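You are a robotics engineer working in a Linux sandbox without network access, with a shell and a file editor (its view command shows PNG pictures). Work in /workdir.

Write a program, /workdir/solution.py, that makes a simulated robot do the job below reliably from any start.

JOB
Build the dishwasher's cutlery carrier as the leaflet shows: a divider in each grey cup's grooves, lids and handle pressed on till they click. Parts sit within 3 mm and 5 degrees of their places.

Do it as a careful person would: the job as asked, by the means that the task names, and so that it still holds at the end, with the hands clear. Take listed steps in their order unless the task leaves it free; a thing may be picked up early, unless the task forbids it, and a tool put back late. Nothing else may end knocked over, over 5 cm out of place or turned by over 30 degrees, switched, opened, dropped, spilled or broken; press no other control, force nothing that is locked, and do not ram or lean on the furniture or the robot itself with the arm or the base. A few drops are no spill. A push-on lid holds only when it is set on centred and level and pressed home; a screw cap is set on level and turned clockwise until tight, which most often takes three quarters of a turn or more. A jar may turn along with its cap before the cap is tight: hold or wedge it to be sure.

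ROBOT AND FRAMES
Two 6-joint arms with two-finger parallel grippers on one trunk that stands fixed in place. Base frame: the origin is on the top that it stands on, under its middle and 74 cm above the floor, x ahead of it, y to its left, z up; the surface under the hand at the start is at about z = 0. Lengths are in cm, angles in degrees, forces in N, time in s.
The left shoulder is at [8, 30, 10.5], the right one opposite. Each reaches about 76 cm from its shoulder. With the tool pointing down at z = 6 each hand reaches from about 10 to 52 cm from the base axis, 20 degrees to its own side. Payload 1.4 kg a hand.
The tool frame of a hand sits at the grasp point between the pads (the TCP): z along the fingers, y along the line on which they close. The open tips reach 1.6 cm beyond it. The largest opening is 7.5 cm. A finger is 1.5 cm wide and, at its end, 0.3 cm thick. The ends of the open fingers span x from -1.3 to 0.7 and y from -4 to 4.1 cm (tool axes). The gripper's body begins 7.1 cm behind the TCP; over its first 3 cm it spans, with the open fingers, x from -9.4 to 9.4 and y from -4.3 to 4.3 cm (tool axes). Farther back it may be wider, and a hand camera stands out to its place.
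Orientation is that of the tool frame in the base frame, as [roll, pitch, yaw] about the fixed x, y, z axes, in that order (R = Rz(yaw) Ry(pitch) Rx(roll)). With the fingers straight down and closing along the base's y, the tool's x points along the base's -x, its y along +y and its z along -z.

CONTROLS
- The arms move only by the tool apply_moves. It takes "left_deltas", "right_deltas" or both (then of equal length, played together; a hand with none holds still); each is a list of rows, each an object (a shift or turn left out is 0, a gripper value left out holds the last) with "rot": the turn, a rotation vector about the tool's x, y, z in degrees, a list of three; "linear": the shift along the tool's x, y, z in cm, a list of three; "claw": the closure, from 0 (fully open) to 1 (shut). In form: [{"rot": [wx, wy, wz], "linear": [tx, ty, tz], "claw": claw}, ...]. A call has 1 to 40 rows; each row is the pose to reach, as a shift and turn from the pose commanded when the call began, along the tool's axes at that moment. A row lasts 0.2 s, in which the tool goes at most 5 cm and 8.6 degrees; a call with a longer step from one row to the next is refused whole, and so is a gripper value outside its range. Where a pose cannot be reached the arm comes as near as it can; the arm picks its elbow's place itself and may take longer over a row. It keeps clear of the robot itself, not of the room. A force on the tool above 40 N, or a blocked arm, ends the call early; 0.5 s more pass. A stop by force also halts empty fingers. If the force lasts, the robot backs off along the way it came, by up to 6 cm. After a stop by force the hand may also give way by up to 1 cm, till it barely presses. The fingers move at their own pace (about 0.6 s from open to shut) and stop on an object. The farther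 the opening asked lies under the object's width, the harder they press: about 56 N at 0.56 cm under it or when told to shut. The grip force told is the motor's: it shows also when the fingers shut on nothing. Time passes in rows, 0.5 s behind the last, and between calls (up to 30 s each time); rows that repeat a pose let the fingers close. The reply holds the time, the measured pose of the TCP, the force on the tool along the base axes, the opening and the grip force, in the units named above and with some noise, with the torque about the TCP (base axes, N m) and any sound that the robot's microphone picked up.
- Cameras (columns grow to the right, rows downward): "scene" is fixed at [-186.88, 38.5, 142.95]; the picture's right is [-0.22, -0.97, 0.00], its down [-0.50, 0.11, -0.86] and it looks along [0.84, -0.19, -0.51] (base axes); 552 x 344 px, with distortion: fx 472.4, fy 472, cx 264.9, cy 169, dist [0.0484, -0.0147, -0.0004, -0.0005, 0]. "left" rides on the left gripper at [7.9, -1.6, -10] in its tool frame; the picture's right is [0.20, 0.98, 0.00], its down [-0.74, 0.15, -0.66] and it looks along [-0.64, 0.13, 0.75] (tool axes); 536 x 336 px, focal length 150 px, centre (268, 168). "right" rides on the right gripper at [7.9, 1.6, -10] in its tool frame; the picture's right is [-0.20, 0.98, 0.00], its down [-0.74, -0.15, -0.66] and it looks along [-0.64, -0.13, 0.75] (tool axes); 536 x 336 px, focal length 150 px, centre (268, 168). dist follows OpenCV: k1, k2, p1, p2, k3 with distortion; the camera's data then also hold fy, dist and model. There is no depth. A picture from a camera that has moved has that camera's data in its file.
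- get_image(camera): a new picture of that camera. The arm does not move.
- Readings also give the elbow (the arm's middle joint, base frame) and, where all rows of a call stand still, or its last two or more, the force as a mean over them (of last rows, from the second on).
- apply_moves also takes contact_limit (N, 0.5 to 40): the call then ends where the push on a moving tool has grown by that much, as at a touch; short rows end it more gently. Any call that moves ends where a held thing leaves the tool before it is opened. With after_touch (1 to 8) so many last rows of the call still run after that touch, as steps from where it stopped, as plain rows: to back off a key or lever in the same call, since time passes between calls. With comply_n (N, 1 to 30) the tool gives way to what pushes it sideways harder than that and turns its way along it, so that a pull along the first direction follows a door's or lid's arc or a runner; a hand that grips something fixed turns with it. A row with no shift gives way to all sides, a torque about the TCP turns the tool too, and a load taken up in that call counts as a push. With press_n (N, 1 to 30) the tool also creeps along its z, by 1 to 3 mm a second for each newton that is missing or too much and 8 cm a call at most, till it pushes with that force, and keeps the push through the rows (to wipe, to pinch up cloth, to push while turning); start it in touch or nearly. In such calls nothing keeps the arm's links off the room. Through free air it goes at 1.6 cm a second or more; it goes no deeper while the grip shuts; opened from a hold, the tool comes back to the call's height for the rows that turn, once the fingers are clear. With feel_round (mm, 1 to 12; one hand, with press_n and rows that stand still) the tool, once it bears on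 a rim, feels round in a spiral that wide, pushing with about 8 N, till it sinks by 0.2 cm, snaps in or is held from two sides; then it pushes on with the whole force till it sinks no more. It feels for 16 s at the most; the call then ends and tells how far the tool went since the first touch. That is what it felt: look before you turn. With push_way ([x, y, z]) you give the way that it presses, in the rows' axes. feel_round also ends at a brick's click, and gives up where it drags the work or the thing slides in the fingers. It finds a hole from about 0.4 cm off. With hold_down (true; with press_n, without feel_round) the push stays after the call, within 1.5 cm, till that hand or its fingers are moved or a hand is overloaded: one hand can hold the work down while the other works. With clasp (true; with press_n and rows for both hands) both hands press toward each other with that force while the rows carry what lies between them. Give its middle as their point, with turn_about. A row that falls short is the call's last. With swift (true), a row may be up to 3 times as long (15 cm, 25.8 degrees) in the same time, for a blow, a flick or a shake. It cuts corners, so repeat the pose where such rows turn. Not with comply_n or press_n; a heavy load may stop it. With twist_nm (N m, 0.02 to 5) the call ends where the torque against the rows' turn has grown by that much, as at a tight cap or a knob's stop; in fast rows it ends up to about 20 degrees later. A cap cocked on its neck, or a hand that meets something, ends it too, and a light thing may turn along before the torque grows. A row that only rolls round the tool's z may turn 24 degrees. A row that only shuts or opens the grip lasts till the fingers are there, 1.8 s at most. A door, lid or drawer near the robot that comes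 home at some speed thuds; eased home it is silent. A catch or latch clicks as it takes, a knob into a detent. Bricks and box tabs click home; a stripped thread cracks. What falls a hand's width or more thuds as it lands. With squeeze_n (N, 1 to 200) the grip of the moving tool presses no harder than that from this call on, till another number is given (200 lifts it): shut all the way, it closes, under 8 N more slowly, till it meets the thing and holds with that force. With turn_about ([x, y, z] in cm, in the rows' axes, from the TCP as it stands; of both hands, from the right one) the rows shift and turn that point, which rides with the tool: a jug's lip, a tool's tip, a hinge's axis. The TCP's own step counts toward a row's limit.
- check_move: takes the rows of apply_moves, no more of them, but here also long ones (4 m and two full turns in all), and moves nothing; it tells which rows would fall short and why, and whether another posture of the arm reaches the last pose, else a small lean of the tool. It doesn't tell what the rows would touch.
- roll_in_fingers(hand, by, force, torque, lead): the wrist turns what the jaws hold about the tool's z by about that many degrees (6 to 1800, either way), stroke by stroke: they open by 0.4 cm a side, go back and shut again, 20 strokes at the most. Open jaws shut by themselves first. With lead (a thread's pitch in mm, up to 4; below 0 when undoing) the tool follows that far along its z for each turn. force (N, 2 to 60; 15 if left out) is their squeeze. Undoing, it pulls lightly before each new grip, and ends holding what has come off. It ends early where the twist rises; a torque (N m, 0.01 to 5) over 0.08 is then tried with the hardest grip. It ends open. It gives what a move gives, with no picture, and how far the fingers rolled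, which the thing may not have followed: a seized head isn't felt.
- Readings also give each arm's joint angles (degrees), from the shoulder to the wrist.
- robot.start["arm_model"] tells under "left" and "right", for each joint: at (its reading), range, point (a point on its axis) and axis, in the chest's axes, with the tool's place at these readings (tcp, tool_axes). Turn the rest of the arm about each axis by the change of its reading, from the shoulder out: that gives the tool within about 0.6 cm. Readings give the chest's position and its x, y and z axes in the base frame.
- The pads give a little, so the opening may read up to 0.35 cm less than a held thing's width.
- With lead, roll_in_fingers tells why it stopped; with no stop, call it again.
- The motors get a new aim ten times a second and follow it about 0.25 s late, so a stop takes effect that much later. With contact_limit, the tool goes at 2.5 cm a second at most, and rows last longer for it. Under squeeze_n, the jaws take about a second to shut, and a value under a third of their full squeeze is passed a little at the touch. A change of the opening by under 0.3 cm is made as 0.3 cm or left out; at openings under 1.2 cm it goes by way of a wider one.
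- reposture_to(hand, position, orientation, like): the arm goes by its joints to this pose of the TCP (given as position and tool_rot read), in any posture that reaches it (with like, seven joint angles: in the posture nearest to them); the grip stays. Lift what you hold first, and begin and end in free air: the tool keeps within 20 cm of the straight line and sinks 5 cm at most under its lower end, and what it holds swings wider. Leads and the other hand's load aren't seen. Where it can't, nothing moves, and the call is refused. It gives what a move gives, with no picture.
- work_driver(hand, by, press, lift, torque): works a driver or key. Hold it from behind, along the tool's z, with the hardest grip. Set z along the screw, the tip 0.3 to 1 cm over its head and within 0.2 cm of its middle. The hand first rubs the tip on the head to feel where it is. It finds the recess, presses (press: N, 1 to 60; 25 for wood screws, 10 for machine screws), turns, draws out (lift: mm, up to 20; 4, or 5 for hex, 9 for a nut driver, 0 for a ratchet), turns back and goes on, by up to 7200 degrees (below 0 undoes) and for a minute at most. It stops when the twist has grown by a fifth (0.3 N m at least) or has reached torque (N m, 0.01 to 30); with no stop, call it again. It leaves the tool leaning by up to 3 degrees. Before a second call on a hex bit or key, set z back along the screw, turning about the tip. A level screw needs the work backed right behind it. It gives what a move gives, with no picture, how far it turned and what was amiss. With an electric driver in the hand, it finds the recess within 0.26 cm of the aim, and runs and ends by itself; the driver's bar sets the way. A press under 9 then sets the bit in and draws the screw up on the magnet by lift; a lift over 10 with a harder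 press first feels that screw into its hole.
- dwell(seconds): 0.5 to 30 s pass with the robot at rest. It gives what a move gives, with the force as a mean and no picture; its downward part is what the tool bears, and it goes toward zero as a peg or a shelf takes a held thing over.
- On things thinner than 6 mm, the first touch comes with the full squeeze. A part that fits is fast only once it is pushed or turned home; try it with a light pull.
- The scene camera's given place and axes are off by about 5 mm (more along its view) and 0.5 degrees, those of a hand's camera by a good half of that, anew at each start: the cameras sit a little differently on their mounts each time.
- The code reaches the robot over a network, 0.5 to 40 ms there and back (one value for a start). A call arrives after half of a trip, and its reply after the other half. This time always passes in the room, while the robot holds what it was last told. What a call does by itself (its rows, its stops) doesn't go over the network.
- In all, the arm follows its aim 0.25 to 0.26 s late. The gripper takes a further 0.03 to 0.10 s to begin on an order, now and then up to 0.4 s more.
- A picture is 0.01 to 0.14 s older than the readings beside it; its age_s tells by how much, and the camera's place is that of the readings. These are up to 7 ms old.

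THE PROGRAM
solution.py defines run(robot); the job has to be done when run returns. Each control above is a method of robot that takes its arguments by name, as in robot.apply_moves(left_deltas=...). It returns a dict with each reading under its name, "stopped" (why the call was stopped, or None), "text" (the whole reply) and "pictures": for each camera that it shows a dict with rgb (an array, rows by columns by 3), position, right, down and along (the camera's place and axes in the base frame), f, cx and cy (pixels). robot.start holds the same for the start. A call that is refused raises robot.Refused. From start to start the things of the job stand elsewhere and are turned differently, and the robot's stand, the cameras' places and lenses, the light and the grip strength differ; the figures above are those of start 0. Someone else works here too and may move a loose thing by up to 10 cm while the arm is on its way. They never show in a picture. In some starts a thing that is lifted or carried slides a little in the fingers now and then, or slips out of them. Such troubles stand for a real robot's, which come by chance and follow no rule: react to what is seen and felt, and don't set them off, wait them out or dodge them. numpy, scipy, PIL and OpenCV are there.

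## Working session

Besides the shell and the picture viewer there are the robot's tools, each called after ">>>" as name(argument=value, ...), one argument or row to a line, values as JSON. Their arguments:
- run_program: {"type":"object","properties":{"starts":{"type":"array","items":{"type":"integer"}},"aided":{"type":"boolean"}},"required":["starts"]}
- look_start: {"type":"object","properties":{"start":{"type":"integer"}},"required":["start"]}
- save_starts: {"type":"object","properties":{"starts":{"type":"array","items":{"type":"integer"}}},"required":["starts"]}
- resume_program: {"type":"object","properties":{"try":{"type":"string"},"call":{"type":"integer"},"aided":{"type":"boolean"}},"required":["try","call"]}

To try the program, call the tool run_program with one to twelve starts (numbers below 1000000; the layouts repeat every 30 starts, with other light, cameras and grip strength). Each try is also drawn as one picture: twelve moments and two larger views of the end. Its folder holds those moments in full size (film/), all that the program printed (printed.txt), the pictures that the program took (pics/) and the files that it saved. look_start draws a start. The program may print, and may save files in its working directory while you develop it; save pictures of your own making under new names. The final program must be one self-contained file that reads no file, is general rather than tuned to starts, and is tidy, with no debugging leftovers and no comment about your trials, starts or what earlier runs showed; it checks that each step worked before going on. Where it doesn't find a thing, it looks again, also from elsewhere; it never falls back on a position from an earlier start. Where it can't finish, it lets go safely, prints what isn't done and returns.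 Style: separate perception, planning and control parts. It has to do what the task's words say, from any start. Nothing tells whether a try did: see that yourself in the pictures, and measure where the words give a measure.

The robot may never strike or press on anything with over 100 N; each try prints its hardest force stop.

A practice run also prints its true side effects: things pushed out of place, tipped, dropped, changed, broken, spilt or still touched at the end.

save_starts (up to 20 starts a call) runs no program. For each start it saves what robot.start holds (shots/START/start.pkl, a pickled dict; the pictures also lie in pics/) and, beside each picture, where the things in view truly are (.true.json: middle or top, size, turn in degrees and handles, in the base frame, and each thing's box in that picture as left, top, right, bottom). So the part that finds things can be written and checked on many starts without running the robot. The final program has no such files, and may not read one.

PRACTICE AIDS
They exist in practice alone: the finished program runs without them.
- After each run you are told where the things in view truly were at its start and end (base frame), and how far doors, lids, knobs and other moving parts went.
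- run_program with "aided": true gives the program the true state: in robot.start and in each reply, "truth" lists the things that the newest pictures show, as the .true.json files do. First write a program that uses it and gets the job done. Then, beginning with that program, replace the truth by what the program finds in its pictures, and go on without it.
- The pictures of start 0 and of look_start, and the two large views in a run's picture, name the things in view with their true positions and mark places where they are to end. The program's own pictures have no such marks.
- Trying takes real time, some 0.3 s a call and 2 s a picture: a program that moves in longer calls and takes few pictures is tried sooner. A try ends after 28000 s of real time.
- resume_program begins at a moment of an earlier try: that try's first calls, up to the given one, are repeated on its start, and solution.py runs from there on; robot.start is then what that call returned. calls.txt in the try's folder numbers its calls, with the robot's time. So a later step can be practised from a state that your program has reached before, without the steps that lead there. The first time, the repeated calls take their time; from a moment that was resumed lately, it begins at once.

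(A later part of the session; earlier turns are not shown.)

```bash
cd /workdir; cat src/c_perception.py
```

```text
# ======================================================================================
# Perception
# ======================================================================================

class Picture:
    """A hand camera's picture, prepared for measuring edges and colours."""

    def __init__(self, shot, hand):
        rgb = shot["rgb"].astype(np.float32)
        self.height, self.width = rgb.shape[:2]
        self.focal, self.centre = shot["f"], np.array([shot["cx"], shot["cy"]]) - 0.5
        self.tone = cv2.GaussianBlur(np.log(rgb + 20), (0, 0), 0.6)
        self.rgb, self.hand, self.joints, self.opening = rgb, hand, hand.joints, hand.opening
        slopes = np.hypot(*np.gradient(self.tone.mean(2)))
        self.contrast = np.clip(0.2 * np.percentile(slopes, 97), 0.035, 0.06)

    def blind(self):
        """Marks the pixels that the camera's own hand takes up."""
        mask = np.zeros((self.height, self.width), np.uint8)
        housing = np.array([[73, 168], [-47, 168], [-87, 128], [-117, 83], [-104, 56], [108, 56], [103, 108]])
        cv2.fillPoly(mask, [np.int32(housing * [-self.hand.sign, 1] + self.centre + 0.5)], 1)
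        for corners in finger_corners(self.opening):
            for piece in (corners[:8], corners[4:]):
                pixels = np.int32(np.round(self.project(carry(inverse(self.hand.mount()), piece))))
                cv2.fillConvexPoly(mask, cv2.convexHull(pixels), 1)
        return cv2.dilate(mask, np.ones((5, 5), np.uint8))

    def to_camera(self):
        return inverse(self.hand.camera_at(self.joints))

    def size_of(self, kind, pose):
        """How large a thing at this pose in the camera shows."""
        points = carry(pose, kind.plain.points[::8])
        return np.sum(self.shows(points) / np.maximum(np.linalg.norm(points, axis=1), 15) ** 2)

    def project(self, points):
        return self.focal * points[..., :2] / np.maximum(points[..., 2:], 0.5) + self.centre

    def shows(self, points):
        """Whether points (in the camera's axes) fall into the free part of the picture."""
        pixels = self.project(points)
        inside = (points[..., 2] > 1.5) & (pixels > 2).all(-1) & (pixels < [self.width - 3, self.height - 3]).all(-1)
        return inside & (self.lookup(self.blind, pixels) == 0)

    def lookup(self, layer, pixels):
        columns = np.clip(pixels[..., 0] + 0.5, 0, self.width - 1).astype(int)
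        rows = np.clip(pixels[..., 1] + 0.5, 0, self.height - 1).astype(int)
        return layer[rows, columns]

    def hues(self):
        """Each pixel's class of colour; the hand's dark grey housing gives the white balance."""
        housing = self.rgb[-28:-4, self.width // 2 - 18:self.width // 2 + 18].mean((0, 1))
        tone = np.log(cv2.GaussianBlur(self.rgb, (0, 0), 0.7) + 5) - np.log(housing + 5)
        chroma = tone[..., [0, 2]] - tone[..., [1]]
        classes = {WOOD: (0.2, -0.22), GREY: (0, 0), GREEN: (-0.7, -0.06), BLUE: (-0.4, 0.4)}
        return np.argmin([np.sum((chroma - np.float32(classes[hue])) ** 2, -1) for hue in sorted(classes)], 0)

    def directions(self):
        """For each pixel and eight directions, how well an edge nearby runs that way."""
        grey = self.tone.mean(2, keepdims=True)
        vivid = grey + 2 * (self.tone - grey)
        dx, dy = (cv2.Sobel(vivid, -1, *order, scale=1 / 8) for order in ((1, 0), (0, 1)))
        xx, yy, xy = (np.mean(product, 2) for product in (dx * dx, dy * dy, dx * dy))
        strength, across = (xx + yy) / (xx + yy + 0.05 ** 2), np.arctan2(2 * xy, xx - yy)
        layers = np.dstack([strength * np.maximum(-np.cos(across - k * np.pi / 4), 0) ** 3 for k in range(8)])
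        layers = cv2.GaussianBlur(cv2.dilate(np.float32(layers), np.ones((3, 3))), (0, 0), 1.0)
        return layers - 0.5 * cv2.blur(layers, (15, 15))

    def runs_along(self, points, ahead):
        """How well an edge runs from each point (in the camera's axes) toward the one ahead of it."""
        pixels = self.project(points)
        run = self.project(ahead) - pixels
        direction = np.round(np.arctan2(run[..., 1:], run[..., :1]) * 8 / np.pi).astype(int) % 8
        return np.take_along_axis(self.lookup(self.directions, pixels), direction, -1)[..., 0]

    def edges_across(self, pixels, normals, reach):
        """Scans across each pixel in half-pixel steps: the edges' offsets and strengths (0 to 1)."""
        steps = np.arange(-reach - 1, reach + 1.1, 0.5, dtype=np.float32)
        line = np.float32(pixels)[:, None] + steps[:, None] * np.float32(normals)[:, None]
        sideways = np.float32(normals[:, None, ::-1] * [1, -1])
        profile = sum(cv2.remap(self.tone, line + k * sideways, None, cv2.INTER_LINEAR,
                                borderMode=cv2.BORDER_REPLICATE) for k in (-1, 0, 1)) / 3
        red, green, blue = np.moveaxis(profile[:, 2:] - profile[:, :-2], -1, 0)
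        grey = (red + green + blue) / 3
        slope = np.sqrt(grey ** 2 + 4 * ((red - grey) ** 2 + (green - grey) ** 2 + (blue - grey) ** 2))
        before, here, after = slope[:, :-2], slope[:, 1:-1], slope[:, 2:]
        peak = (here >= after) & (here > before)
        offsets = steps[2:-2] + 0.25 * peak * (before - after) / np.minimum(before - 2 * here + after, -1e-6)
        return offsets, peak * here ** 2 / (here ** 2 + self.contrast ** 2)


class Edges:
    """Points on a thing's edges, in its own axes, that a picture should show."""

    def __init__(self, picture, points, along):
        self.picture, self.points, self.along = picture, points, along
        self.share, self.clarity = 1.0, np.ones(len(points))

    @classmethod
    def in_view(cls, picture, solid, pose, screens=(), most=600):
        """The solid's edges that neither it nor the screens (solid, pose in the camera) hide."""
        eye = inverse(pose)[:3, 3]
        facing = ((eye - solid.points) * solid.outward > 0).sum(1)
        index = np.nonzero(np.where(solid.convex, facing > 0, facing == 2))[0]
        lifted = solid.points + 0.02 * solid.outward
        index = index[~solid.hides(eye, lifted[index])]
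        unscreened = max(len(index), 1)
        index = index[picture.shows(carry(pose, solid.points[index]))]
        for other, other_pose in screens:
            camera = inverse(other_pose)
            index = index[~other.hides(camera[:3, 3], carry(camera @ pose, lifted[index]))]
        tally = np.cumsum(solid.salience[index])
        chosen = index[np.diff(np.floor(tally * min(most / max(tally.max(initial=0), 1), 1)), prepend=0) > 0]
        edges = cls(picture, solid.points[chosen], solid.along[chosen])
        edges.share = len(index) / unscreened
        if len(index):
            edges.discount_crowded(pose, solid.points[index], solid.along[index])
        return edges

    def discount_crowded(self, pose, points, along):
        """Trusts an edge less where a parallel one runs too near for the picture to tell them apart."""
        pixels, normals, _, _ = self.linearise(pose)
        apart = np.float32(self.picture.project(carry(pose, points)))[None] - np.float32(pixels)[:, None]
        across = np.abs(apart[..., 0] * normals[:, :1] + apart[..., 1] * normals[:, 1:])
        lengthwise = np.abs(apart[..., 0] * normals[:, 1:] - apart[..., 1] * normals[:, :1])
        rival = (across > 0.4) & (lengthwise < 2.5) & (self.along @ along.T > 0.5)
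        self.clarity = np.clip((np.where(rival, across, 9).min(1) / 2.5) ** 2, 0.15, 1)

    def linearise(self, pose):
        """Pixels, normals, the pixels' shift along these per twist of the thing, and weights."""
        points, along = carry(pose, self.points), self.along @ pose[:3, :3].T
        depth = np.maximum(points[:, 2:], 1.0)
        tangents = along[:, :2] * depth - points[:, :2] * along[:, 2:]
        lengths = np.linalg.norm(tangents, axis=1, keepdims=True) + 1e-9
        normals = tangents[:, ::-1] * [-1, 1] / lengths
        scale = self.picture.focal / depth
        gradient = np.c_[normals, -(normals * points[:, :2] / depth).sum(1)] * scale @ pose[:3, :3]
        weights = np.minimum(0.15 * lengths * scale / depth, 1)[:, 0] * self.clarity
        return self.picture.project(points), normals, np.c_[gradient, np.cross(self.points, gradient)], weights

    def doubt(self, pose, covariance):
        """How many pixels the edges may be off."""
        _, _, jacobian, weights = self.linearise(pose)
        return np.sqrt(np.average((jacobian @ covariance * jacobian).sum(1), weights=weights))

    def match(self, poses):
        """A quick score for each of many poses."""
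        points, ahead = (carry(np.float32(poses), np.float32(self.points + k * self.along)) for k in (0, 0.2))
        return np.mean(self.picture.runs_along(points, ahead) * self.picture.shows(points), 1)

    def search(self, pose, twist, covariance, scale, rng):
        """The best of many twists that move the edges by about `scale` pixels."""
        pixels, normals, jacobian, weights = self.linearise(pose @ from_twist(twist))
        prior = np.linalg.inv(covariance)
        narrowed = np.linalg.inv(prior + jacobian.T * weights @ jacobian / (weights.sum() * scale ** 2))
        trials = rng.standard_normal((700, 6)) @ np.linalg.cholesky(narrowed).T * 1.3
        trials[0] = 0
        reach, width = np.ceil(3 * scale), max(0.8, scale / 3)
        _, strengths = self.picture.edges_across(pixels, normals, reach)
        table = np.zeros_like(strengths)
        for k in range(-int(4 * width), int(4 * width) + 1):
            np.maximum(table, np.roll(strengths, k, 1) * np.float32(np.exp(-(k / width) ** 2 / 8)), out=table)
        table[:, [0, -1]] = 0.2
        columns = np.clip(2 * (np.float32(trials) @ np.float32(jacobian.T) + reach) + 0.5, 0, table.shape[1] - 1)
        scores = table[np.arange(len(table)), columns.astype(np.int32)] @ weights / weights.sum()
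        trials += twist
        return trials[np.argmax(scores - 0.004 * (trials @ prior * trials).sum(1))]

    def refine(self, pose, twist, covariance):
        """Draws the edges onto the nearest ones in the picture: twist, its information and a score."""
        prior = np.linalg.inv(covariance)
        for width in (1.5, 1.2, 1.0, 0.8, 0.8):
            pixels, normals, jacobian, weights = self.linearise(pose @ from_twist(twist))
            offsets, strengths = self.picture.edges_across(pixels, normals, np.ceil(2.5 * width))
            strengths = strengths * np.exp(-0.5 * (offsets / width) ** 2)
            best = np.arange(len(pixels)), strengths.argmax(1)
            independent = 30 / (30 + weights.sum())
            weighted = jacobian.T * weights * strengths[best] * independent / (0.5 * width) ** 2
            information = weighted @ jacobian
            twist = twist + np.linalg.solve(information + prior, weighted @ offsets[best] - prior @ twist)
        return twist, information, np.average(strengths[best], weights=weights)


class Fit:
    """Where a picture shows a thing that was expected at `pose` in the camera, give or take `covariance`."""

    def __init__(self, picture, kind, pose, covariance, screens, rng):
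        self.score = self.size = self.doubt = 0.0
        edges, twist = Edges.in_view(picture, kind.plain, pose, screens, 250), np.zeros(6)
        self.share = edges.share
        if len(edges.points) < 15:
            return
        self.doubt = edges.doubt(pose, covariance)
        scale = min(1.5 * self.doubt, 14)
        while scale > 4:
            twist = edges.search(pose, twist, covariance, scale, rng)
            scale /= 2
        edges = Edges.in_view(picture, kind.fine, pose @ from_twist(twist), screens)
        if len(edges.points) < 15:
            return
        while scale > 1.2:
            twist = edges.search(pose, twist, covariance, scale, rng)
            scale /= 2
        twist, information, self.score = edges.refine(pose, twist, covariance)
        trust = np.linalg.inv(np.eye(6) + information @ kind.roughness)
        self.information, self.pull = trust @ information, trust @ np.linalg.solve(covariance, twist)
        self.pose = pose @ from_twist(twist)
        self.size = edges.linearise(self.pose)[3].sum()

    def good(self):
        """A strong match, the stronger where it could have caught the wrong edges."""
        return self.size > 25 and self.score > (0.45 if self.share > 0.55 or self.doubt < 2.5 else 0.62)


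def mean_score(fits):
    return sum(fit.size * fit.score for fit in fits) / (sum(fit.size for fit in fits) + 1)


class Hand:
    """What is known of one arm: its readings, and by how much the true hand lies off them."""

    BASE, OFFSET, SAG, PLAY, TOOL, MOUNT = (slice(k, k + 6) for k in range(0, 36, 6))
    PLAY_COVARIANCE = np.diag([0.15, 0.15, 0.2, 0.25, 0.3, 0.3]) ** 2

    def __init__(self, world, side):
        self.world, self.side, self.sign = world, side, SIDES[side]
        mean = np.zeros(36)
        mean[self.BASE] = 0, 0, -0.3, 0, np.radians(-1.1), 0
        mean[self.SAG] = 0, 0.07, 0.07, 0.5, 0.15, 0
        self.slot = world.extend(mean, block_diag(
            spread(0.8, 0.3, 0.4, 0.3, 0.5, 0.3), np.diag([0.5, 0.6, 1, 1, 1.3, 2]) ** 2,
            np.diag([0.01, 0.04, 0.1, 0.2, 0.2, 0.01]) ** 2, self.PLAY_COVARIANCE,
            spread(0.25, 0.25, 0.3, 0.3, 0.3, 0.3), spread(0.15, 0.16, 0.25, 0.2, 0.2, 0.2)))
        self.joints, self.opening, self.grip = np.zeros(6), OPEN, None

    def read(self, reply):
        tool = shift(*reply[self.side + "_position"])
        tool[:3, :3] = Rotation.from_euler("xyz", reply[self.side + "_tool_rot"], degrees=True).as_matrix()
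        joints, finer = np.delete(reply[self.side + "_joint angles"], 2), solve_joints(self.sign, tool)
        if np.all(np.abs(finer - joints) < 1):
            joints = finer
        self.assume(joints)
        self.opening = reply[self.side + "_grip_width"]

    def assume(self, joints):
        """Takes the arm to stand at these readings; the joints' play is forgotten as far as they differ."""
        moved = np.abs(joints - self.joints)
        kept = np.exp(-(moved + 0.3 * moved.max()) / 25)
        self.world.fade(self.slot[self.PLAY], kept, self.PLAY_COVARIANCE * (1 - kept ** 2))
        self.joints = joints

    def frames(self, joints):
        """The true frames of links and tool at these joint readings."""
        errors = self.world.state[self.slot]
        sag = errors[self.SAG] * gravity_torques(self.sign, link_frames(self.sign, joints))
        base = arm_base(self.sign) @ from_twist(errors[self.BASE]) @ inverse(arm_base(self.sign))
        frames = [base @ f for f in link_frames(self.sign, joints + errors[self.OFFSET] + errors[self.PLAY] + sag)]
        frames[-1] = frames[-1] @ from_twist(errors[self.TOOL])
        return frames

    def joints_for(self, tool):
        """The joint readings at which the tool truly has this pose (or array of poses)."""
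        joints = wanted = solve_joints(self.sign, tool)
        for _ in range(3):
            joints = joints + wanted - solve_joints(self.sign, self.frames(joints)[-1])
        return joints

    def pose(self):
        return self.frames(self.joints)[-1]

    def mount(self):
        return camera_mount(self.sign) @ from_twist(self.world.state[self.slot[self.MOUNT]])

    def camera_at(self, joints):
        return self.frames(joints)[-1] @ self.mount()

    def camera(self):
        return self.camera_at(self.joints)

    def locate(self):
        """The tool's pose, and its twist in the base frame per change of the world's state."""
        frames = self.frames(self.joints)
        per_degree = np.radians(joint_axes(self.sign, frames))
        torques = gravity_torques(self.sign, frames)
        jacobian = np.zeros((6, len(self.world.state)))
        jacobian[:, self.slot[:self.MOUNT.start]] = np.hstack([
            adjoint(arm_base(self.sign)), per_degree, per_degree * torques, per_degree, adjoint(frames[-1])])
        return frames[-1], jacobian

    def locate_camera(self):
        tool, jacobian = self.locate()
        camera = tool @ self.mount()
        jacobian[:, self.slot[self.MOUNT]] = adjoint(camera)
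        return camera, jacobian


class Part:
    """A thing whose pose is tracked: on the table, in a hand or seated in another part."""

    def __init__(self, world, kind):
        self.world, self.kind = world, kind
        self.found, self.tumbled, self.hints = False, False, []
        self.slot = world.extend(np.zeros(6), np.eye(6))
        self.parent, self.anchor, self.slack = None, np.eye(4), np.zeros((6, 6))

    def put(self, parent, pose, covariance, slack=None):
        """Sets the pose anew, in the axes of the parent (None for the table).

        The slack tells how the part may shift unnoticed; it is the covariance if left out.
        """
        self.parent, self.anchor, self.slack = parent, pose, covariance if slack is None else slack
        self.world.fade(self.slot, np.zeros(6), covariance)
        self.found = True

    def lay(self, pose, sigma=0.3):
        """Sets the pose anew as one of rest: standing on the table, or lying anyhow."""
        self.tumbled = not np.allclose(pose[2], self.kind.rest[2], atol=0.02)
        if not self.tumbled:
            level = inverse(pose) @ shift(*pose[:2, 3], 0)
            self.put(None, pose, spread(sigma, sigma, 0.01, 0.03, 0.03, min(10 * sigma, 30), about=level),
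                     spread(0.3, 0.3, 0.002, 0.01, 0.01, 3, about=level))
        else:
            loose = spread(1, 1, 1, 10, 10, 10, about=shift(*self.kind.middle))
            self.put(None, pose, sigma ** 2 * loose, 0.07 * loose)

    def upend(self):
        """Takes the part to lie the other way up in the same place."""
        flip = adjoint(self.kind.upended)
        self.put(self.parent, self.local() @ self.kind.upended, flip @ self.slack @ flip.T)

    def lose(self):
        """Keeps the part's place only as a hint where to look for it."""
        self.hints.append(carry(self.pose(), self.kind.middle[None])[0])
        self.put(None, self.pose(), np.eye(6))
        self.found = False

    def root(self):
        """The part at the bottom of the assembly that this one is in."""
        return self.parent.root() if isinstance(self.parent, Part) else self

    def members(self):
        return [part for part in self.world.stock if part.root() is self]

    def loosen(self, covariance):
        self.world.fade(self.slot, np.ones(6), covariance)

    def slips(self, count):
        """Random motions of the part in its own axes, well beyond its slack; in a seat, it can only rise."""
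        twists = self.world.rng.multivariate_normal(np.zeros(6), 9 * self.slack, count, method="eigh")
        if isinstance(self.parent, Part):
            twists[:, 2] = np.abs(twists[:, 2])
        return np.linalg.matrix_power(np.array([from_twist(twist / 8) for twist in twists]), 8)

    def local(self):
        return self.anchor @ from_twist(self.world.state[self.slot])

    def pose(self):
        return self.local() if self.parent is None else self.parent.pose() @ self.local()

    def locate(self):
        pose, jacobian = np.eye(4), np.zeros((6, len(self.world.state)))
        if self.parent is not None:
            pose, jacobian = self.parent.locate()
        pose = pose @ self.local()
        jacobian[:, self.slot] = adjoint(pose)
        return pose, jacobian


class World:
    """A Kalman filter over both arms' errors and the poses of all things found."""

    def __init__(self):
        self.state, self.covariance = np.zeros(0), np.zeros((0, 0))
        self.rng = np.random.default_rng(0)
        self.hands = {side: Hand(self, side) for side in SIDES}
        self.stock = []

    @property
    def parts(self):
        """The things whose place is known."""
        return [part for part in self.stock if part.root().found]

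    def missing(self):
        return [part for part in self.stock if part.root() is part and not part.found]

    def extend(self, mean, covariance):
        self.state, self.covariance = np.r_[self.state, mean], block_diag(self.covariance, covariance)
        return np.arange(len(self.state))[-len(mean):]

    def fade(self, slot, kept, covariance):
        self.state[slot] *= kept
        self.covariance[slot] *= kept[:, None]
        self.covariance[:, slot] *= kept
        self.covariance[np.ix_(slot, slot)] += covariance

    def add(self, kind):
        self.stock.append(Part(self, kind))
        return self.stock[-1]

    def all(self, kind):
        return [part for part in self.parts if part.kind is kind]

    def other(self, hand):
        return next(other for other in self.hands.values() if other is not hand)

    def load(self, hand):
        """The part in that hand, if any."""
        return next((part for part in self.parts if part.parent is hand), None)

    def seen_from(self, hand, thing):
        """A thing's pose in the hand's camera, and its own twist per change of the state."""
        camera, camera_jacobian = hand.locate_camera()
        pose, jacobian = thing.locate()
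        return inverse(camera) @ pose, adjoint(inverse(pose)) @ (jacobian - camera_jacobian)

    def absorb(self, hand, thing, measured, information, pull):
        """Corrects the state by a fit: the thing's pose in the camera, and which way the edges still pull it."""
        start = self.state.copy()
        for _ in range(2):
            pose, jacobian = self.seen_from(hand, thing)
            cross = self.covariance @ jacobian.T
            gain = cross @ np.linalg.inv(np.eye(6) + information @ jacobian @ cross)
            miss = to_twist(inverse(pose) @ measured) + jacobian @ (self.state - start)
            self.state = start + gain @ (pull + information @ miss)
        self.covariance -= gain @ information @ cross.T
        self.covariance = (self.covariance + self.covariance.T) / 2

    def measure_mount(self, hand, picture):
        """Finds how the camera sits on the open hand from the hand's outline."""
        lines = HAND_OUTLINE * [1, -hand.sign, 1]
        points = np.concatenate([np.linspace(a, b, 21)[1::2] for a, b in lines])
        along = np.repeat(lines[:, 1] - lines[:, 0], 10, 0)
        edges = Edges(picture, points, along / np.linalg.norm(along, axis=1, keepdims=True))
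        pose, jacobian = self.seen_from(hand, hand)
        covariance, twist = jacobian @ self.covariance @ jacobian.T, np.zeros(6)
        for scale in (6, 3, 1.5):
            twist = edges.search(pose, twist, covariance, scale, self.rng)
        twist, information, score = edges.refine(pose, twist, covariance)
        if score > 0.45:
            self.absorb(hand, hand, pose @ from_twist(twist), information, np.linalg.solve(covariance, twist))

    @contextlib.contextmanager
    def as_in(self, picture):
        """Takes the arm to stand, for a while, as it did when it took an earlier picture."""
        now = picture.hand.joints
        picture.hand.assume(picture.joints)
        yield picture.hand
        picture.hand.assume(now)

    @contextlib.contextmanager
    def on_trial(self, missing):
        """Undoes what is learnt while a missing thing is tried at some place."""
        before = self.state.copy(), self.covariance.copy()
        yield
        (self.state, self.covariance), missing.found = before, False

    def poses_in(self, hand):
        """Each known thing's pose in the hand's camera."""
        camera = inverse(hand.camera())
        return {part: camera @ part.pose() for part in self.parts}

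    def screens(self, hand, part):
        """The shapes that may hide a part from the hand's camera, with their poses in it."""
        gripper = GRIPPER, inverse(hand.camera()) @ self.other(hand).pose() @ shift(-1, 0, 0)
        others = [(other.kind.plain, pose) for other, pose in self.poses_in(hand).items() if other is not part]
        return others + [gripper]

    def largest_first(self, hand, picture):
        poses = self.poses_in(hand)
        return sorted(poses, key=lambda part: -picture.size_of(part.kind, poses[part]))

    def fit(self, hand, picture, part):
        """Fits one part where it is expected, and takes a good fit in."""
        pose, jacobian = self.seen_from(hand, part)
        fit = Fit(picture, part.kind, pose, jacobian @ self.covariance @ jacobian.T, self.screens(hand, part), self.rng)
        if fit.good():
            self.absorb(hand, part, fit.pose, fit.information, fit.pull)
        return fit

    def likely_slips(self, hand, picture, link, part):
        """The wide motions of a link that bring one of its parts best onto the picture's edges."""
        pose, own, slips = self.seen_from(hand, part)[0], inverse(link.pose()) @ part.pose(), link.slips(2500)
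        edges = Edges.in_view(picture, part.kind.plain, pose, self.screens(hand, part), 100)
        return slips[np.argsort(-edges.match(pose @ inverse(own) @ slips @ own))[:3]] if len(edges.points) else []

    def follow(self, hand, picture, link, parts, widely=False):
        """Fits the parts that move with a link: as expected or, if that suits them all clearly better, shifted.

        A seated link can only be found to stand proud of its seat.
        """
        def moment():
            return self.state.copy(), self.covariance.copy(), link.anchor

        def outcome(handicap):
            fits = {part: self.fit(hand, picture, part) for part in parts}
            rating = mean_score(fits.values()) - handicap
            possible = link.root() is link or link.pose()[2, 3] > height + PROUD
            shown = link.parent is hand or any(fit.good() for fit in fits.values())
            if not handicap or possible and shown and rating > 0.42:
                outcomes.append((rating, fits, moment()))
            self.state, self.covariance, link.anchor = start[0].copy(), start[1].copy(), start[2]

        start, height, outcomes = moment(), link.pose()[2, 3], []
        outcome(0)
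        plain_to_see = [part for part, fit in outcomes[0][1].items() if fit.share > 0.25]
        if plain_to_see and widely:
            for slip in self.likely_slips(hand, picture, link, plain_to_see[0]):
                link.put(link.parent, link.local() @ slip, link.slack / 2, link.slack)
                outcome(0.08 if link.parent is hand else 0.12)
        elif plain_to_see and outcomes[0][0] < 0.7:
            link.loosen(link.slack)
            outcome(0.05)
        _, fits, (self.state, self.covariance, link.anchor) = max(outcomes, key=lambda result: result[0])
        return fits

    def track(self, hand, picture, wanted=(), most=6):
        """Fits the wanted things and those that show best, what the other hand holds last, and returns their fits."""
        order = [part for rank, part in enumerate(self.largest_first(hand, picture)) if rank < most or part in wanted]
        order.sort(key=lambda part: part.parent is self.other(hand))
        assemblies, fits = {}, {}
        for part in order:
            assemblies.setdefault(part.root(), []).append(part)
        for root, parts in assemblies.items():
            fits.update(self.follow(hand, picture, root, parts))
        for part in order:
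            if fits[part].size > 40 and (part in wanted or part.root() is not part and fits[part].share > 0.5):
                for link, parts in {part.root(): assemblies.pop(part.root(), []), part: [part]}.items():
                    if parts and mean_score([fits[member] for member in parts]) < 0.55:
                        fits.update(self.follow(hand, picture, link, parts, widely=True))
        return fits
```

```bash
cd /workdir; cat src/e_planning.py
```

```text
# ======================================================================================
# Planning
# ======================================================================================

class Room:
    """What one arm has to keep clear of, with the other one in some posture or where it is."""

    FAR = 4.0

    def __init__(self, world, hand, without=(), other_at=None):
        self.hand, other = hand, world.other(hand)
        self.things = [(part.kind, np.float32(inverse(part.pose()))) for part in world.parts
                       if part.parent is not hand and part not in without] + [(TRUNK, np.eye(4))]
        frames = other.frames(other.joints if other_at is None else other_at)
        self.other = [np.float32(row[::2]) for row in arm_balls(frames)]

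    def gaps(self, points, radii=0.0):
        """How far the balls of each row stay from all things, up to FAR."""
        points, radii = np.float32(points), np.broadcast_to(np.float32(radii), points.shape[1])
        gaps, reach = np.full(points.shape[:2], self.FAR), self.FAR + radii[:, None]
        for kind, to_own in self.things:
            own = carry(to_own, points)
            near = np.nonzero(((own > kind.plain.low - reach) & (own < kind.plain.high + reach)).all(2))
            gaps[near] = np.minimum(gaps[near], kind.distance(own[near]) - radii[near[1]])
        return gaps.min(1)

    def clearance(self, joints, dots, floor=0.0, headroom=3.0):
        """The least gap at each posture. The dots, in the tool frame, outline the fingers and what they hold."""
        frames = self.hand.frames(joints)
        centres, radii = arm_balls(frames)
        dots = carry(frames[-1], dots)
        to_other = np.linalg.norm(np.float32(centres[:, ::2, None]) - self.other[0], axis=3) - self.other[1]
        to_base = np.linalg.norm(centres[:, 13:] - arm_base(self.hand.sign)[:3, 3], axis=2) - radii[13:]
        return np.minimum.reduce([self.gaps(centres, radii), self.gaps(dots),
                                  (centres[..., 2] - radii).min(1) - headroom, dots[..., 2].min(1) - floor,
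                                  (to_other.min(2) - radii[::2]).min(1) - 3, to_base.min(1) - 7])

    def aloft(self, postures, dots):
        """Which postures are free and keep the hand above whatever else may stand on the table."""
        tools = self.hand.frames(postures)[-1]
        high = (tools[:, 2, 3] > 16) & ((tools @ self.hand.mount())[:, 2, 3] > 16)
        high[high] = self.clearance(postures[high], dots, floor=2.5) > 2
        return high

    def route(self, start, goal, dots, rng):
        """Postures that lead from start to goal through free air: two trees grow from the ends till they meet."""
        at_start, at_goal = self.clearance(np.array([start, goal]), dots, floor=2.5)

        def farthest(a, b):
            path = beads_of_joints(a, b)
            from_start, to_goal = (np.abs(path - end).max(1) for end in (start, goal))
            needed = np.minimum(np.minimum(at_start + from_start / 15, at_goal + to_goal / 15) - 0.2, 1.5)
            blocked = np.nonzero(self.clearance(path, dots, floor=2.5) < needed)[0]
            return path[max(blocked[0] - 2, 0)] if len(blocked) else b

        def straightened(corners):
            stops = np.concatenate([np.linspace(a, b, 4)[:-1] for a, b in zip(corners, corners[1:])] + [corners[-1:]])
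            kept = [0]
            while kept[-1] < len(stops) - 1:
                kept.append(next(k for k in range(len(stops) - 1, kept[-1], -1)
                                 if k == kept[-1] + 1 or np.allclose(farthest(stops[kept[-1]], stops[k]), stops[k])))
            return stops[kept]

        def ways_out(end):
            """Chains of short steps from an end, each upward and to where there is most room."""
            chains = [[end]]
            for _ in range(6):
                tries = np.clip(chains[-1][-1] + rng.normal(0, 3, (80, 6)), JOINT_LOW + 2, JOINT_HIGH - 2)
                merits = self.clearance(tries, dots, floor=2.5) + self.hand.frames(tries)[-1][:, 2, 3] / 4
                chains.append(chains[-1] + [farthest(chains[-1][-1], tries[merits.argmax()])])
            return chains

        if np.allclose(farthest(start, goal), goal):
            return [start, goal]
        vias = (start + rng.uniform(-0.1, 1.1, (500, 6)) * (goal - start)
                + rng.normal(0, 1, (500, 6)) * [8, 10, 10, 10, 15, 20]
                + rng.uniform(0, 1, (500, 6)) * [0, -30, -10, -30, 0, 0])
        vias = np.clip(vias, JOINT_LOW + 4, JOINT_HIGH - 4)
        vias = vias[self.aloft(vias, dots)]
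        trees = ways_out(start), ways_out(goal)
        for count, via in enumerate(sorted(vias, key=lambda via: effort(start, via) + effort(via, goal))):
            for tree in trees[::(-1) ** count]:
                chain = min(tree, key=lambda chain: effort(chain[-1], via))
                via = farthest(chain[-1], via)
                tree.append(chain + [via])
            if np.allclose(trees[0][-1][-1], trees[1][-1][-1]):
                return straightened(straightened(trees[1][-1] + trees[0][-1][-2::-1])[::-1])
        raise Setback(f"no free way for the {self.hand.side} arm")


def effort(start, end):
    return np.linalg.norm((end - start) * [1, 1, 1, 0.7, 0.5, 0.3])


def beads_of_joints(start, end, step=2.0):
    count = int(np.ceil(np.max(np.abs(end - start) * [1, 1, 1, 0.7, 0.5, 0.4]) / step)) + 1
    return np.linspace(start, end, max(count, 2))


def finger_dots(opening, shut=None):
    """Points along the edges of both fingers, in the tool frame, and along their ends while they close that far."""
    stages = [(opening, 8)] + [(width, 4) for width in np.arange(shut or opening, opening, 0.6)]
    return np.concatenate([beads(corners[k], corners[k + 4], 0.6)
                           for width, edges in stages for corners in finger_corners(width) for k in range(edges)])


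def survey_joints(sign, swing, roll=0):
    """A high posture that looks over the table; swing turns the arm toward the trunk and roll the camera."""
    joints = solve_joints(sign, pointing_down([26, 30 * sign, 26], 0, 30))
    joints[[0, 5]] = swing, roll
    return joints


def parked_joints(sign):
    return survey_joints(sign, -25)


SWEEP = [(-50, 100), (-10, 100), (30, 100), (70, 90), (80, 30), (65, -100), (15, -100), (-35, -100)]


def best_views(world, picture, targets, direction):
    """Postures from which the picture's camera shows the targets, the nearest and most along the direction first."""
    def merits(postures):
        tools = hand.frames(postures)[-1]
        cameras = tools @ hand.mount()
        rays, seen = targets - cameras[:, None, :3, 3], carry(inverse(cameras), targets)
        distances = np.linalg.norm(rays, axis=2)
        shown = picture.shows(seen) & (seen[..., 2] > 0.55 * distances)
        apart = np.linalg.norm(targets - tools[:, None, :3, 3], axis=2).min(1) > 10
        return apart * shown.mean(1) ** 3 * np.mean((rays @ direction / distances) ** 2 / distances, 1)

    hand, room = picture.hand, Room(world, picture.hand)
    postures = world.rng.uniform([-40, -30, 30, -60, 25, -112], [110, 80, 150, 82, 155, 112], (30000, 6))
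    for jitter in (6, 3, 0):
        postures = postures[np.argsort(-merits(postures))[:1500]]
        postures = postures[room.aloft(postures, finger_dots(hand.opening))][:60]
        if jitter:
            postures = (postures + world.rng.normal(0, jitter, (60, *postures.shape))).reshape(-1, 6)
            postures = np.clip(postures, JOINT_LOW + 8, JOINT_HIGH - 8)
    return postures


class Grip:
    """A way to hold a part: the tool's pose in the part's axes, the width held, the opening and the way back.

    In a makeshift grip the fingertips may touch what the part lies on.
    """

    def __init__(self, kind, pose, width, opening, cost=0.0, makeshift=False):
        self.kind, self.pose, self.width, self.opening = kind, pose, width, opening
        self.cost, self.makeshift = cost, makeshift
        self.back = inverse(pose) @ raised(pose, 3.4) if kind is HANDLE and not makeshift else shift(0, 0, -4.6)

    def balls(self):
        """Centres, in the part's axes, and radii of balls along the open fingers and round body and camera."""
        fingers = finger_dots(self.opening)
        balls = np.concatenate([np.c_[fingers, np.full(len(fingers), 0.45 if self.makeshift else 0.1)]]
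                               + [beads(first, last, 0.9 * first[3]) for link, first, last in ARM_BALLS if link == 6])
        return carry(self.pose, balls[:, :3]), balls[:, 3]

    def clears_part(self):
        centres, radii = self.balls
        return np.all(self.kind.distance(centres) > radii)

    def clears(self, other):
        """Whether the other hand can hold the part in that grip at the same time."""
        (centres, radii), (other_centres, other_radii) = self.balls, other.balls
        return np.all(cdist(centres, other_centres) > radii[:, None] + other_radii + 1.0)


@functools.cache
def grips_of(kind):
    """All grips on a part that leave fingers and camera clear of the rest of it."""
    if kind in CUPS:
        ways = [((side * 2.75, y, 8.9), 90, 0.3, 2.6, 0) for side in (1, -1) for y in (-2, 2)]
        ways += [((0, side * 4.35, z), 0, 0.3, 2.6, cost) for side in (1, -1) for z, cost in ((8.9, 0.3), (9.4, 0.8))]
    elif kind in LIDS:
        ways = [((0, 0, 2.8), 0, 1.15, 3.2, 0), ((0, 0, 2.8), 90, 3.0, 5.2, 0.8)]
    elif kind is DIVIDER:
        ways = [((0, 0, z), 0, 0.27, 2.2, cost) for z, cost in ((8.2, 0), (8.7, 0.5))]
    else:
        ways = [((x, 0, 16.5), 0, 2.35, 5.0, abs(x) / 3) for x in (-4.3, 0, 4.3)]
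    grips = [Grip(kind, end @ pointing_down(point, facing + about, pitch), width, opening,
                  cost + abs(pitch - 15) / 20 + max(pitch - 30, 0) / 12)
             for point, facing, width, opening, cost in ways for end in kind.ends
             for about in (0, 180) for pitch in (-20, -10, 0, 10, 17, 24, 30, 36, 43, 50)]
    return list(filter(Grip.clears_part, grips))


@functools.cache
def makeshift_grips(kind):
    """Grips from all round for a part that has tumbled, away from where it is properly held."""
    across_x, across_y, across_z = turn("z", 90), np.eye(4), turn("x", 90)
    if kind in CUPS:
        ways = [((x, y, z), across_y, 0.3) for x in (-0.6, 0, 0.6) for y in (-4.35, 4.35) for z in (9.6, 10)]
        ways += [((0, y, z), across_x, 5.8) for y in (-3, 3) for z in (1.5, 5)]
    elif kind in LIDS:
        ways = [((0, y, 0.85), across_x, 5.8) for y in (-3.3, 0, 3.3)]
        ways += [((x, y, 0.5), across_z, 1.0) for x in (-2.3, 2.3) for y in (-2.7, 2.7)]
    elif kind is DIVIDER:
        ways = [((0, 0, z), across_x, 5.1) for z in (1.2, 3)] + [((x, 0, 2), across_y, 0.27) for x in (-1.8, 1.8)]
    else:
        ways = [((x, 0, 17.3), across_z, 0.65) for x in (-9, 9)]
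        ways += [((x, 0, 12), across_x, 0.6) for x in (-13.75, 13.75)]
    grips = [Grip(kind, end @ shift(*point) @ across @ turn("y", angle) @ turn("z", about) @ shift(0, 0, -beyond),
                  width, min(width + 2.4, OPEN), 4 + 2 * beyond, makeshift=True)
             for point, across, width in ways for end in kind.ends
             for angle in range(0, 360, 10) for about in (0, 180) for beyond in (0.2, 0.7)]
    return list(filter(Grip.clears_part, grips))


def present_grip(part):
    """The grip in which a held part now lies."""
    grip = part.parent.grip
    return Grip(part.kind, inverse(part.local()), grip.width, grip.opening, makeshift=grip.makeshift)


class Place:
    """Where a part is taken or left, and the poses by which it gets there."""

    def __init__(self, pose, way=(), entry=None):
        self.pose, self.way, self.entry = pose, list(way) or [raised(pose, 3)], entry


class Entry:
    """How a part goes into its seat: leaning, it dips in with one corner, is drawn to the walls and set upright.

    More leeway makes the sideways motions wider.
    """

    def __init__(self, seat, corner, flip, leeway=1.0):
        self.seat, self.corner, self.flip = seat, np.array(corner), flip
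        self.half, self.leans, self.dip, *offsets = self.figures(seat.kind)
        (self.back, self.over), self.sweep = leeway * np.array(offsets), leeway * 0.3
        self.tip = shift(*self.corner * self.half, 0)

    @staticmethod
    def figures(kind):
        """Half the entering size, the leans, the dip, and the corner's offsets before and after it is drawn."""
        if kind in CUPS:
            return (2.9, 4.5), (8, 5), 0.65, (-0.25, -0.35), (0.3, 0.25)
        if kind in LIDS:
            return (2.55, 4.15), (7, 4.5), 0.55, (-0.35, -0.35), (0.25, 0.25)
        if kind is DIVIDER:
            return (2.55, 0), (12, 0), 0.55, (-0.6, 0), (0.35, 0)
        return (13.75, 1.0), (0, 16), 0.9, (0, -0.4), (0, 0.5)

    def pose(self, height, toward=(0, 0), leaning=(0, 0)):
        """The part's pose with its leading corner that high over its final place."""
        about_y, about_x = self.corner * self.leans * leaning
        at_tip = shift(*self.corner * toward, height) @ turn("y", about_y) @ turn("x", -about_x)
        return self.seat.pose() @ self.tip @ at_tip @ inverse(self.tip) @ self.flip

    def approach(self):
        """Poses that lead to the waiting one; the handle comes in from the side, astride the cups."""
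        aside = [self.pose(self.seat.depth + 2, (0, 8 * self.corner[0]), (1, 1))]
        return aside * (self.seat.kind is HANDLE) + [self.waiting()]

    def waiting(self):
        return self.pose(self.seat.depth + 1.5, (0.7 * (self.seat.kind in CUPS), 0), (1, 1))

    def poised(self):
        return self.pose(self.seat.depth + 0.35, self.back, (1, 1))

    def stages(self):
        """For each rim that the part has to pass, its paths as speed and poses.

        In the direction in which no leaning helps, the part is swept to and fro on the rim till it drops in.
        """
        def feel(height, toward=(0, 0), leaning=(0, 0)):
            return [self.pose(height, toward + way * self.sweep * unguided, leaning) for way in (0, 1, -1, 0)]

        low, drawn, unguided = self.seat.depth - self.dip, (self.back[0], self.over[1]), np.equal(self.leans, 0)
        dip = [self.pose(low, self.back, (1, 1))]
        rise = [self.pose(low, drawn, (1, 1)), self.pose(low, drawn, (1, 0)), self.pose(low, (self.over[0], 0), (1, 0)),
                self.pose(low, (self.over[0], 0)), self.pose(max(low - 0.3, 0))]
        if self.seat.depth > GROOVE_DEPTH:
            return [[(0.4, dip + rise)], [(0.15, feel(GROOVE_DEPTH - 0.35) + [self.pose(GROOVE_DEPTH - 0.9)])]]
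        if unguided.any():
            return [[(0.15, feel(low, self.back, (1, 1))), (0.4, rise + [self.pose(low - 0.8)])]]
        return [[(0.4, dip + rise)]]

    def reached(self, pose, wanted):
        """Whether a part at this pose is about as low as wanted, and not beside the seat."""
        aside = np.abs((inverse(self.seat.pose()) @ pose @ self.flip)[:2, 3])
< truncated lines 287-299 >
... what goes there, into which part, how deep, and with how much play."""

    def __init__(self, kind, holder, local, depth, play):
        self.kind, self.holder, self.local, self.depth, self.play = kind, holder, local, depth, play
        self.slack = play + (kind not in CLICKING) * spread(0, 0, 0.5, 0.5, 0.5, 0)
        self.part, self.pushes = None, 0

    def pose(self):
        return self.holder.pose() @ self.local

    def fill(self, part, doubt=0.0):
        """Takes the part to sit here, or up to about `doubt` higher."""
        self.part = part
        part.put(self.holder, self.local, self.play + spread(0, 0, doubt, 0, 0, 0), self.slack)

    def rise(self):
        """How high its part stands above its place."""
        return (inverse(self.local) @ self.part.local())[2, 3]

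    def places(self):
        both = Entry.figures(self.kind)[1][1] > 0
        return [Entry(self, (x, y), end @ turn("z", yaw)).place()
                for x in (1, -1) for y in (1, -1)[:1 + both] for end in self.kind.ends for yaw in (0, 180)]


class Step:
    """One hand takes a part with a grip and carries or drags it to a place; with no place, it keeps hold."""

    def __init__(self, part=None, hand=None, grip=None, place=None, cost=np.inf, drags=False):
        self.part, self.hand, self.grip, self.place, self.cost, self.drags = part, hand, grip, place, cost, drags


class Mover:
    """Finds the best way to bring one part somewhere, setting it down in between if need be."""

    RELAY_COST = 2.0

    def __init__(self, world, part, along=(), whim=0.0, grips=None):
        self.part, self.grips = part, grips_of(part.kind) if grips is None else grips
        self.held = isinstance(part.parent, Hand)
        if self.held:
            self.grips = self.grips + [present_grip(part)]
        self.options = [(hand, grip) for hand in world.hands.values() for grip in self.grips]
        self.grip_costs = [grip.cost for _, grip in self.options] + world.rng.uniform(0, whim, len(self.options))
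        self.rooms = {hand: Room(world, hand, [part, *along], parked_joints(-hand.sign))
                      for hand in world.hands.values()}
        self.room = next(iter(self.rooms.values()))

    def postures(self, place):
        """The joints for every hand and grip: at the place, drawn back from it and on the way to it."""
        tools = np.array([[place.pose @ grip.pose, place.pose @ grip.pose @ grip.back, *place.way @ grip.pose]
                          for grip in self.grips])
        return np.concatenate([hand.joints_for(tools) for hand in self.rooms])

    def reach_costs(self, place):
        """Joints near their limits count against a way, as does, for an entry, a stretched and so less steady arm."""
        joints = self.postures(place)
        room = joint_room(joints).min(1)
        stretch = [np.linalg.norm((place.pose - arm_base(hand.sign))[:2, 3]) for hand, _ in self.options]
        costs = 8 / np.maximum(room, 1) + np.abs(joints[:, 0, 4] - 90) / 40
        return np.where(room > 3 - self.held, costs + bool(place.entry) * (np.maximum(stretch, 41) - 41) / 2.5, np.inf)

    def costs(self, place, wanted=True):
        """What speaks against each of the wanted hands and grips at a place."""
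        costs, joints = np.where(wanted, self.reach_costs(place), np.inf), self.postures(place)
        groups = [(hand, grip.makeshift, grip.opening, grip.width) for hand, grip in self.options]
        for (hand, makeshift, *widths), group in itertools.groupby(np.nonzero(costs < np.inf)[0], lambda k: groups[k]):
            index, dots = list(group), finger_dots(*widths) - [0, 0, 1.1 * makeshift]
            gaps = self.rooms[hand].clearance(joints[index].reshape(-1, 6), dots, *(-0.1, 0.6) * makeshift)
            gaps = gaps.reshape(len(index), -1).min(1)
            costs[index] += np.where(gaps > 0.2, 0.4 / np.maximum(gaps, 0.1), np.inf)
        return costs

    def fits(self, place):
        """Whether the part itself finds room on its way to an entry."""
        return self.room.gaps(carry(np.array(place.way[:-1]), self.part.kind.dots)).min() > 0.05

    def taking(self):
        if self.held:
            return np.array([0 if option == (self.part.parent, self.grips[-1]) else np.inf for option in self.options])
        return self.costs(Place(self.part.pose())) + self.grip_costs

    def direct(self, goals):
        steps = [Step(self.part, *self.options[costs.argmin()], goal, costs.min()) for goal in goals
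                 for costs in [self.taking + self.costs(goal, self.taking < np.inf)]]
        return cheapest(steps)

    def spots(self, avoid=(), count=7):
        """Free places on the table in front of the robot, the roomiest first, each turned in many ways."""
        grid = np.array(list(itertools.product(range(16, 42, 2), range(-24, 15, 2), [1.0])))
        ring = carry(turn("z", np.arange(0, 360, 20)), np.array([[3.0, 0, 0], [5.5, 0, 0]])).reshape(-1, 3)
        merits = self.room.gaps(grid[:, None] + ring)
        merits = np.where(merits > 0.6, merits - np.abs(grid[:, 0] - 28) / 15, -np.inf)
        for point in avoid:
            merits[np.linalg.norm(grid[:, :2] - point[:2], axis=1) < 8] = -np.inf
        spots = []
        while len(spots) < count and merits.max() > -np.inf:
            spots.append(grid[np.argmax(merits)])
            merits[np.linalg.norm(grid - spots[-1], axis=1) < 6] = -np.inf
        return [Place(on_table(*spot[:2], yaw)) for spot in spots for yaw in range(0, 360, 30)]

    def relayed(self, goals):
        """The first step of the best way over a spot on the table."""
        leaving = np.min([self.costs(goal) for goal in goals], 0) + self.grip_costs
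        spots = self.spots()
        wanted = np.minimum(self.taking, leaving) < np.inf
        table = np.array([self.reach_costs(spot) for spot in spots])
        checked = set()
        while len(spots):
            totals = (table + self.taking).min(1) + (table + leaving).min(1) + self.RELAY_COST
            best = np.argmin(totals)
            if best in checked or totals[best] == np.inf:
                return Step(self.part, *self.options[np.argmin(table[best] + self.taking)], spots[best], totals[best])
            table[best] = self.costs(spots[best], wanted)
            checked.add(best)
        return Step()


def cheapest(steps):
    return min(steps, key=lambda step: step.cost, default=Step())


def first_possible(planners):
    return next((step for planner in planners if (step := planner()).cost < np.inf), Step())


def choose_step(world, parts, seat, whim):
    """The best next step toward getting one of the parts into the seat; with whim, other grips get their turn."""
    movers = [Mover(world, part, whim=whim) for part in parts]
    goals = list(filter(movers[0].fits, seat.places()))
    step = cheapest([mover.direct(goals) for mover in movers])
    if step.cost > 5 and goals and seat.kind in CUPS + LIDS:
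        return cheapest([step] + [mover.relayed(goals) for mover in movers])
    return step


def choose_rescue(world, part, whim, pose=None):
    """The best way to pick up a part at all, where it is or if it lay at that pose."""
    proper, pose = grips_of(part.kind), part.pose() if pose is None else pose
    grips = [grip for grip in proper + makeshift_grips(part.kind) if carry(pose, grip.balls[0])[:, 2].min() > -1.2]
    mover = Mover(world, part, whim=whim, grips=grips)
    costs = mover.costs(Place(pose)) + mover.grip_costs
    return cheapest(Step(part, hand, grip, cost=cost + 6 * (not any(map(grip.clears, proper))))
                    for cost, (hand, grip) in zip(costs, mover.options) if cost < np.inf)


def loose_lids(world):
    return [part for part in world.parts if part.kind in LIDS and part.parent is None]


def upper_face(kind, pose):
    """The middle of a lying part's upper face in its own axes, z pointing out, and the part's axis across it."""
    axis = np.abs(pose[2, :3]).argmax()
    normal = np.eye(3)[axis] * np.sign(pose[2, axis])
    return shift(*kind.middle + normal * (kind.plain.high - kind.middle)) @ aimed(normal), axis


def choose_drag(world, part, whim):
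    """A way to draw a tumbled part, the fingertips pressed on its upper face, to where it can be picked up."""
    kind, pose = part.kind, part.pose()
    (face, axis), size = upper_face(kind, pose), kind.plain.high - kind.plain.low
    if kind.distance(face[None, :3, 3])[0] > 0.8:
        return Step()
    opening = 0.65 * np.delete(size, axis).min()
    touches = [Grip(kind, face @ pointing_down((0, 0, 0), yaw, pitch) @ shift(0, 0, -1.5),
                    opening, opening, pitch / 20, makeshift=True)
               for yaw in range(0, 360, 20) for pitch in (0, 12, 24)]
    mover = Mover(world, part, whim=whim, grips=touches)
    x, y, z = (pose @ face)[:3, 3]
    flat = shift(x, y, size[axis]) @ inverse(aimed((pose @ face)[:3, 2])) @ shift(-x, -y, -z) @ pose
    moves = world.rng.uniform(-1, 1, (2500, 3)) * [22, 22, 110] * world.rng.uniform(0.3, 1, (2500, 1))
    moves = moves[x + moves[:, 0] > 12]
    ways = on_table(*(np.linspace(0, 1, 9)[:, None, None] * moves + [x, y, 0]).T) @ shift(-x, -y, 0)
    roominess = mover.room.gaps(carry(ways[:, -1] @ flat, kind.dots[::3]))
    heavy, steps = Room(world, mover.room.hand, [part, *loose_lids(world)]), []
    for k in np.argsort(np.linalg.norm(moves[:, :2], axis=1) / 6 - roominess)[:250]:
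        swept, place = carry(ways[k] @ pose, kind.dots), Place(ways[k, -1] @ pose, ways[k] @ pose)
        if len(steps) < 15 and roominess[k] > 0.3 and np.diff(np.minimum(heavy.gaps(swept), 0)).min() > -0.2:
            brushing = -3 * np.minimum(mover.room.gaps(swept), 0).sum()
            costs = mover.taking + mover.costs(place, mover.taking < np.inf) + brushing
            if costs.min() < np.inf:
                afterwards = min(choose_rescue(world, part, whim, ways[k, -1] @ flat).cost, 30) - roominess[k]
                steps.append(Step(part, *mover.options[costs.argmin()], place, costs.min() + afterwards, drags=True))
    return cheapest(steps)


def take_over_grips(mover, seat):
    """Grips for the other hand on a held part, with their costs: best are those that can seat it.

    Failing that, it takes the part so that it can give it back with such a grip, or at least put it away.
    """
    giver, proper = mover.part.parent, grips_of(mover.part.kind)
    leaving = np.min([mover.costs(goal) for goal in filter(mover.fits, seat.places())], 0, initial=np.inf)
    seating = [(cost, hand, grip) for cost, (hand, grip) in zip(leaving + mover.grip_costs, mover.options)
               if grip in proper and cost < np.inf]
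    return ([(cost, grip) for cost, hand, grip in seating if hand is not giver]
            + [(10 + grip.cost, grip) for grip in proper + makeshift_grips(mover.part.kind)
               if any(grip.clears(back) for _, hand, back in seating if hand is giver)]
            + [(20 + grip.cost, grip) for grip in proper if giver.grip.makeshift])


def choose_hand_over(world, part, seat, whim):
    """A place in mid-air where the other hand can take over a held part."""
    giver, taker, mover = part.parent, world.other(part.parent), Mover(world, part)
    holding = Grip(part.kind, inverse(part.local()), giver.grip.width, giver.grip.opening)
    dots = np.r_[finger_dots(holding.opening), carry(part.local(), part.kind.dots)]
    tools = np.tile(np.eye(4), (6000, 1, 1))
    tools[:, :3, :3] = Rotation.random(len(tools), world.rng).as_matrix()
    tools[:, :3, 3] = world.rng.uniform([22, -12, 22], [38, 12, 32], (len(tools), 3))
    postures = giver.joints_for(tools)
    handy = joint_room(postures) > 15
    handy[handy] = mover.rooms[giver].aloft(postures[handy], dots)
    poses, postures = tools[handy] @ part.local(), postures[handy]
    for cost, grip in sorted(take_over_grips(mover, seat), key=lambda offer: offer[0] + world.rng.uniform(0, whim)):
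        if holding.clears(grip):
            joints = taker.joints_for(poses[:, None] @ grip.pose @ np.array([np.eye(4), grip.back]))
            leeway = np.minimum(joint_room(joints).min(1), joint_room(postures))
            for k in np.argsort(-leeway)[:min(np.sum(leeway > 12), 5)]:
                if Room(world, taker, [part], postures[k]).clearance(joints[k], finger_dots(grip.opening)).min() > 0:
                    return Step(part, taker, grip, Place(poses[k]), cost)
    return Step()


HANDY_YAW = 76


def awkwardness(x, y, yaw):
    """How far the carrier stands from where the arms reach it best from above."""
    return np.hypot(x - 22, 0.7 * (y + 10)) + np.maximum(np.abs(yaw % 180 - HANDY_YAW) - 10, 0) / 4


def haul_paths(world, frame):
    """Ways of the carrier to a handier place, the best first: its poses, the points swept and the lids in the way."""
    members, start = frame.members(), np.r_[frame.pose()[:2, 3], heading(frame.pose())]
    lids = loose_lids(world)
    room = Room(world, world.hands["right"], members + lids)
    dots = np.concatenate([carry(inverse(frame.pose()) @ part.pose(), part.kind.dots[::3]) for part in members])
    goals = np.mgrid[18:31:2, -28:-3:2, 56:110:10].reshape(3, -1).T.astype(float)
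    goals[:, 2] = start[2] + (goals[:, 2] - start[2] + 90) % 180 - 90
    gains = awkwardness(*start) - awkwardness(*goals.T) - np.linalg.norm((goals - start) * [1, 1, 0.25], axis=1) / 10
    options = []
    for gain, goal in sorted(zip(gains, goals), key=lambda pair: -pair[0])[:150]:
        path = on_table(*np.linspace(start, goal, 9).T)
        swept = carry(path, dots)
        gaps = [room.gaps(swept)] + [lid.kind.distance(carry(inverse(lid.pose()), swept.reshape(-1, 3)))
                                     .reshape(9, -1).min(1) for lid in lids]
        blocked, *met = [np.any(row < np.minimum(row[0] - 0.1 + np.arange(9) / 4, 1.2)) for row in gaps]
        if not blocked and gain - 3 * sum(met) > 1.5:
            options.append((gain - 3 * sum(met), path[1:], swept, list(itertools.compress(lids, met))))
    return [option[1:] for option in sorted(options, key=lambda option: -option[0])]


def choose_haul(world, frame):
    """The best step toward drawing the carrier to a handier place: by one of its parts, or a lid out of the way."""
    members = frame.members()
    movers = [(Mover(world, part).taking, Mover(world, part, members)) for part in members if part.kind is not DIVIDER]
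    for path, swept, lids in haul_paths(world, frame)[:10]:
        steps = []
        for taking, mover in movers:
            way = path @ inverse(frame.pose()) @ mover.part.pose()
            costs = taking + mover.costs(Place(way[-1], way), taking < np.inf)
            steps.append(Step(mover.part, *mover.options[costs.argmin()], Place(way[-1], way), costs.min(), drags=True))
        if lids:
            mover = Mover(world, lids[0])
            steps = [mover.direct(mover.spots(swept.reshape(-1, 3)[::5]))]
        if cheapest(steps).cost < 8:
            return cheapest(steps)
    return Step()
```

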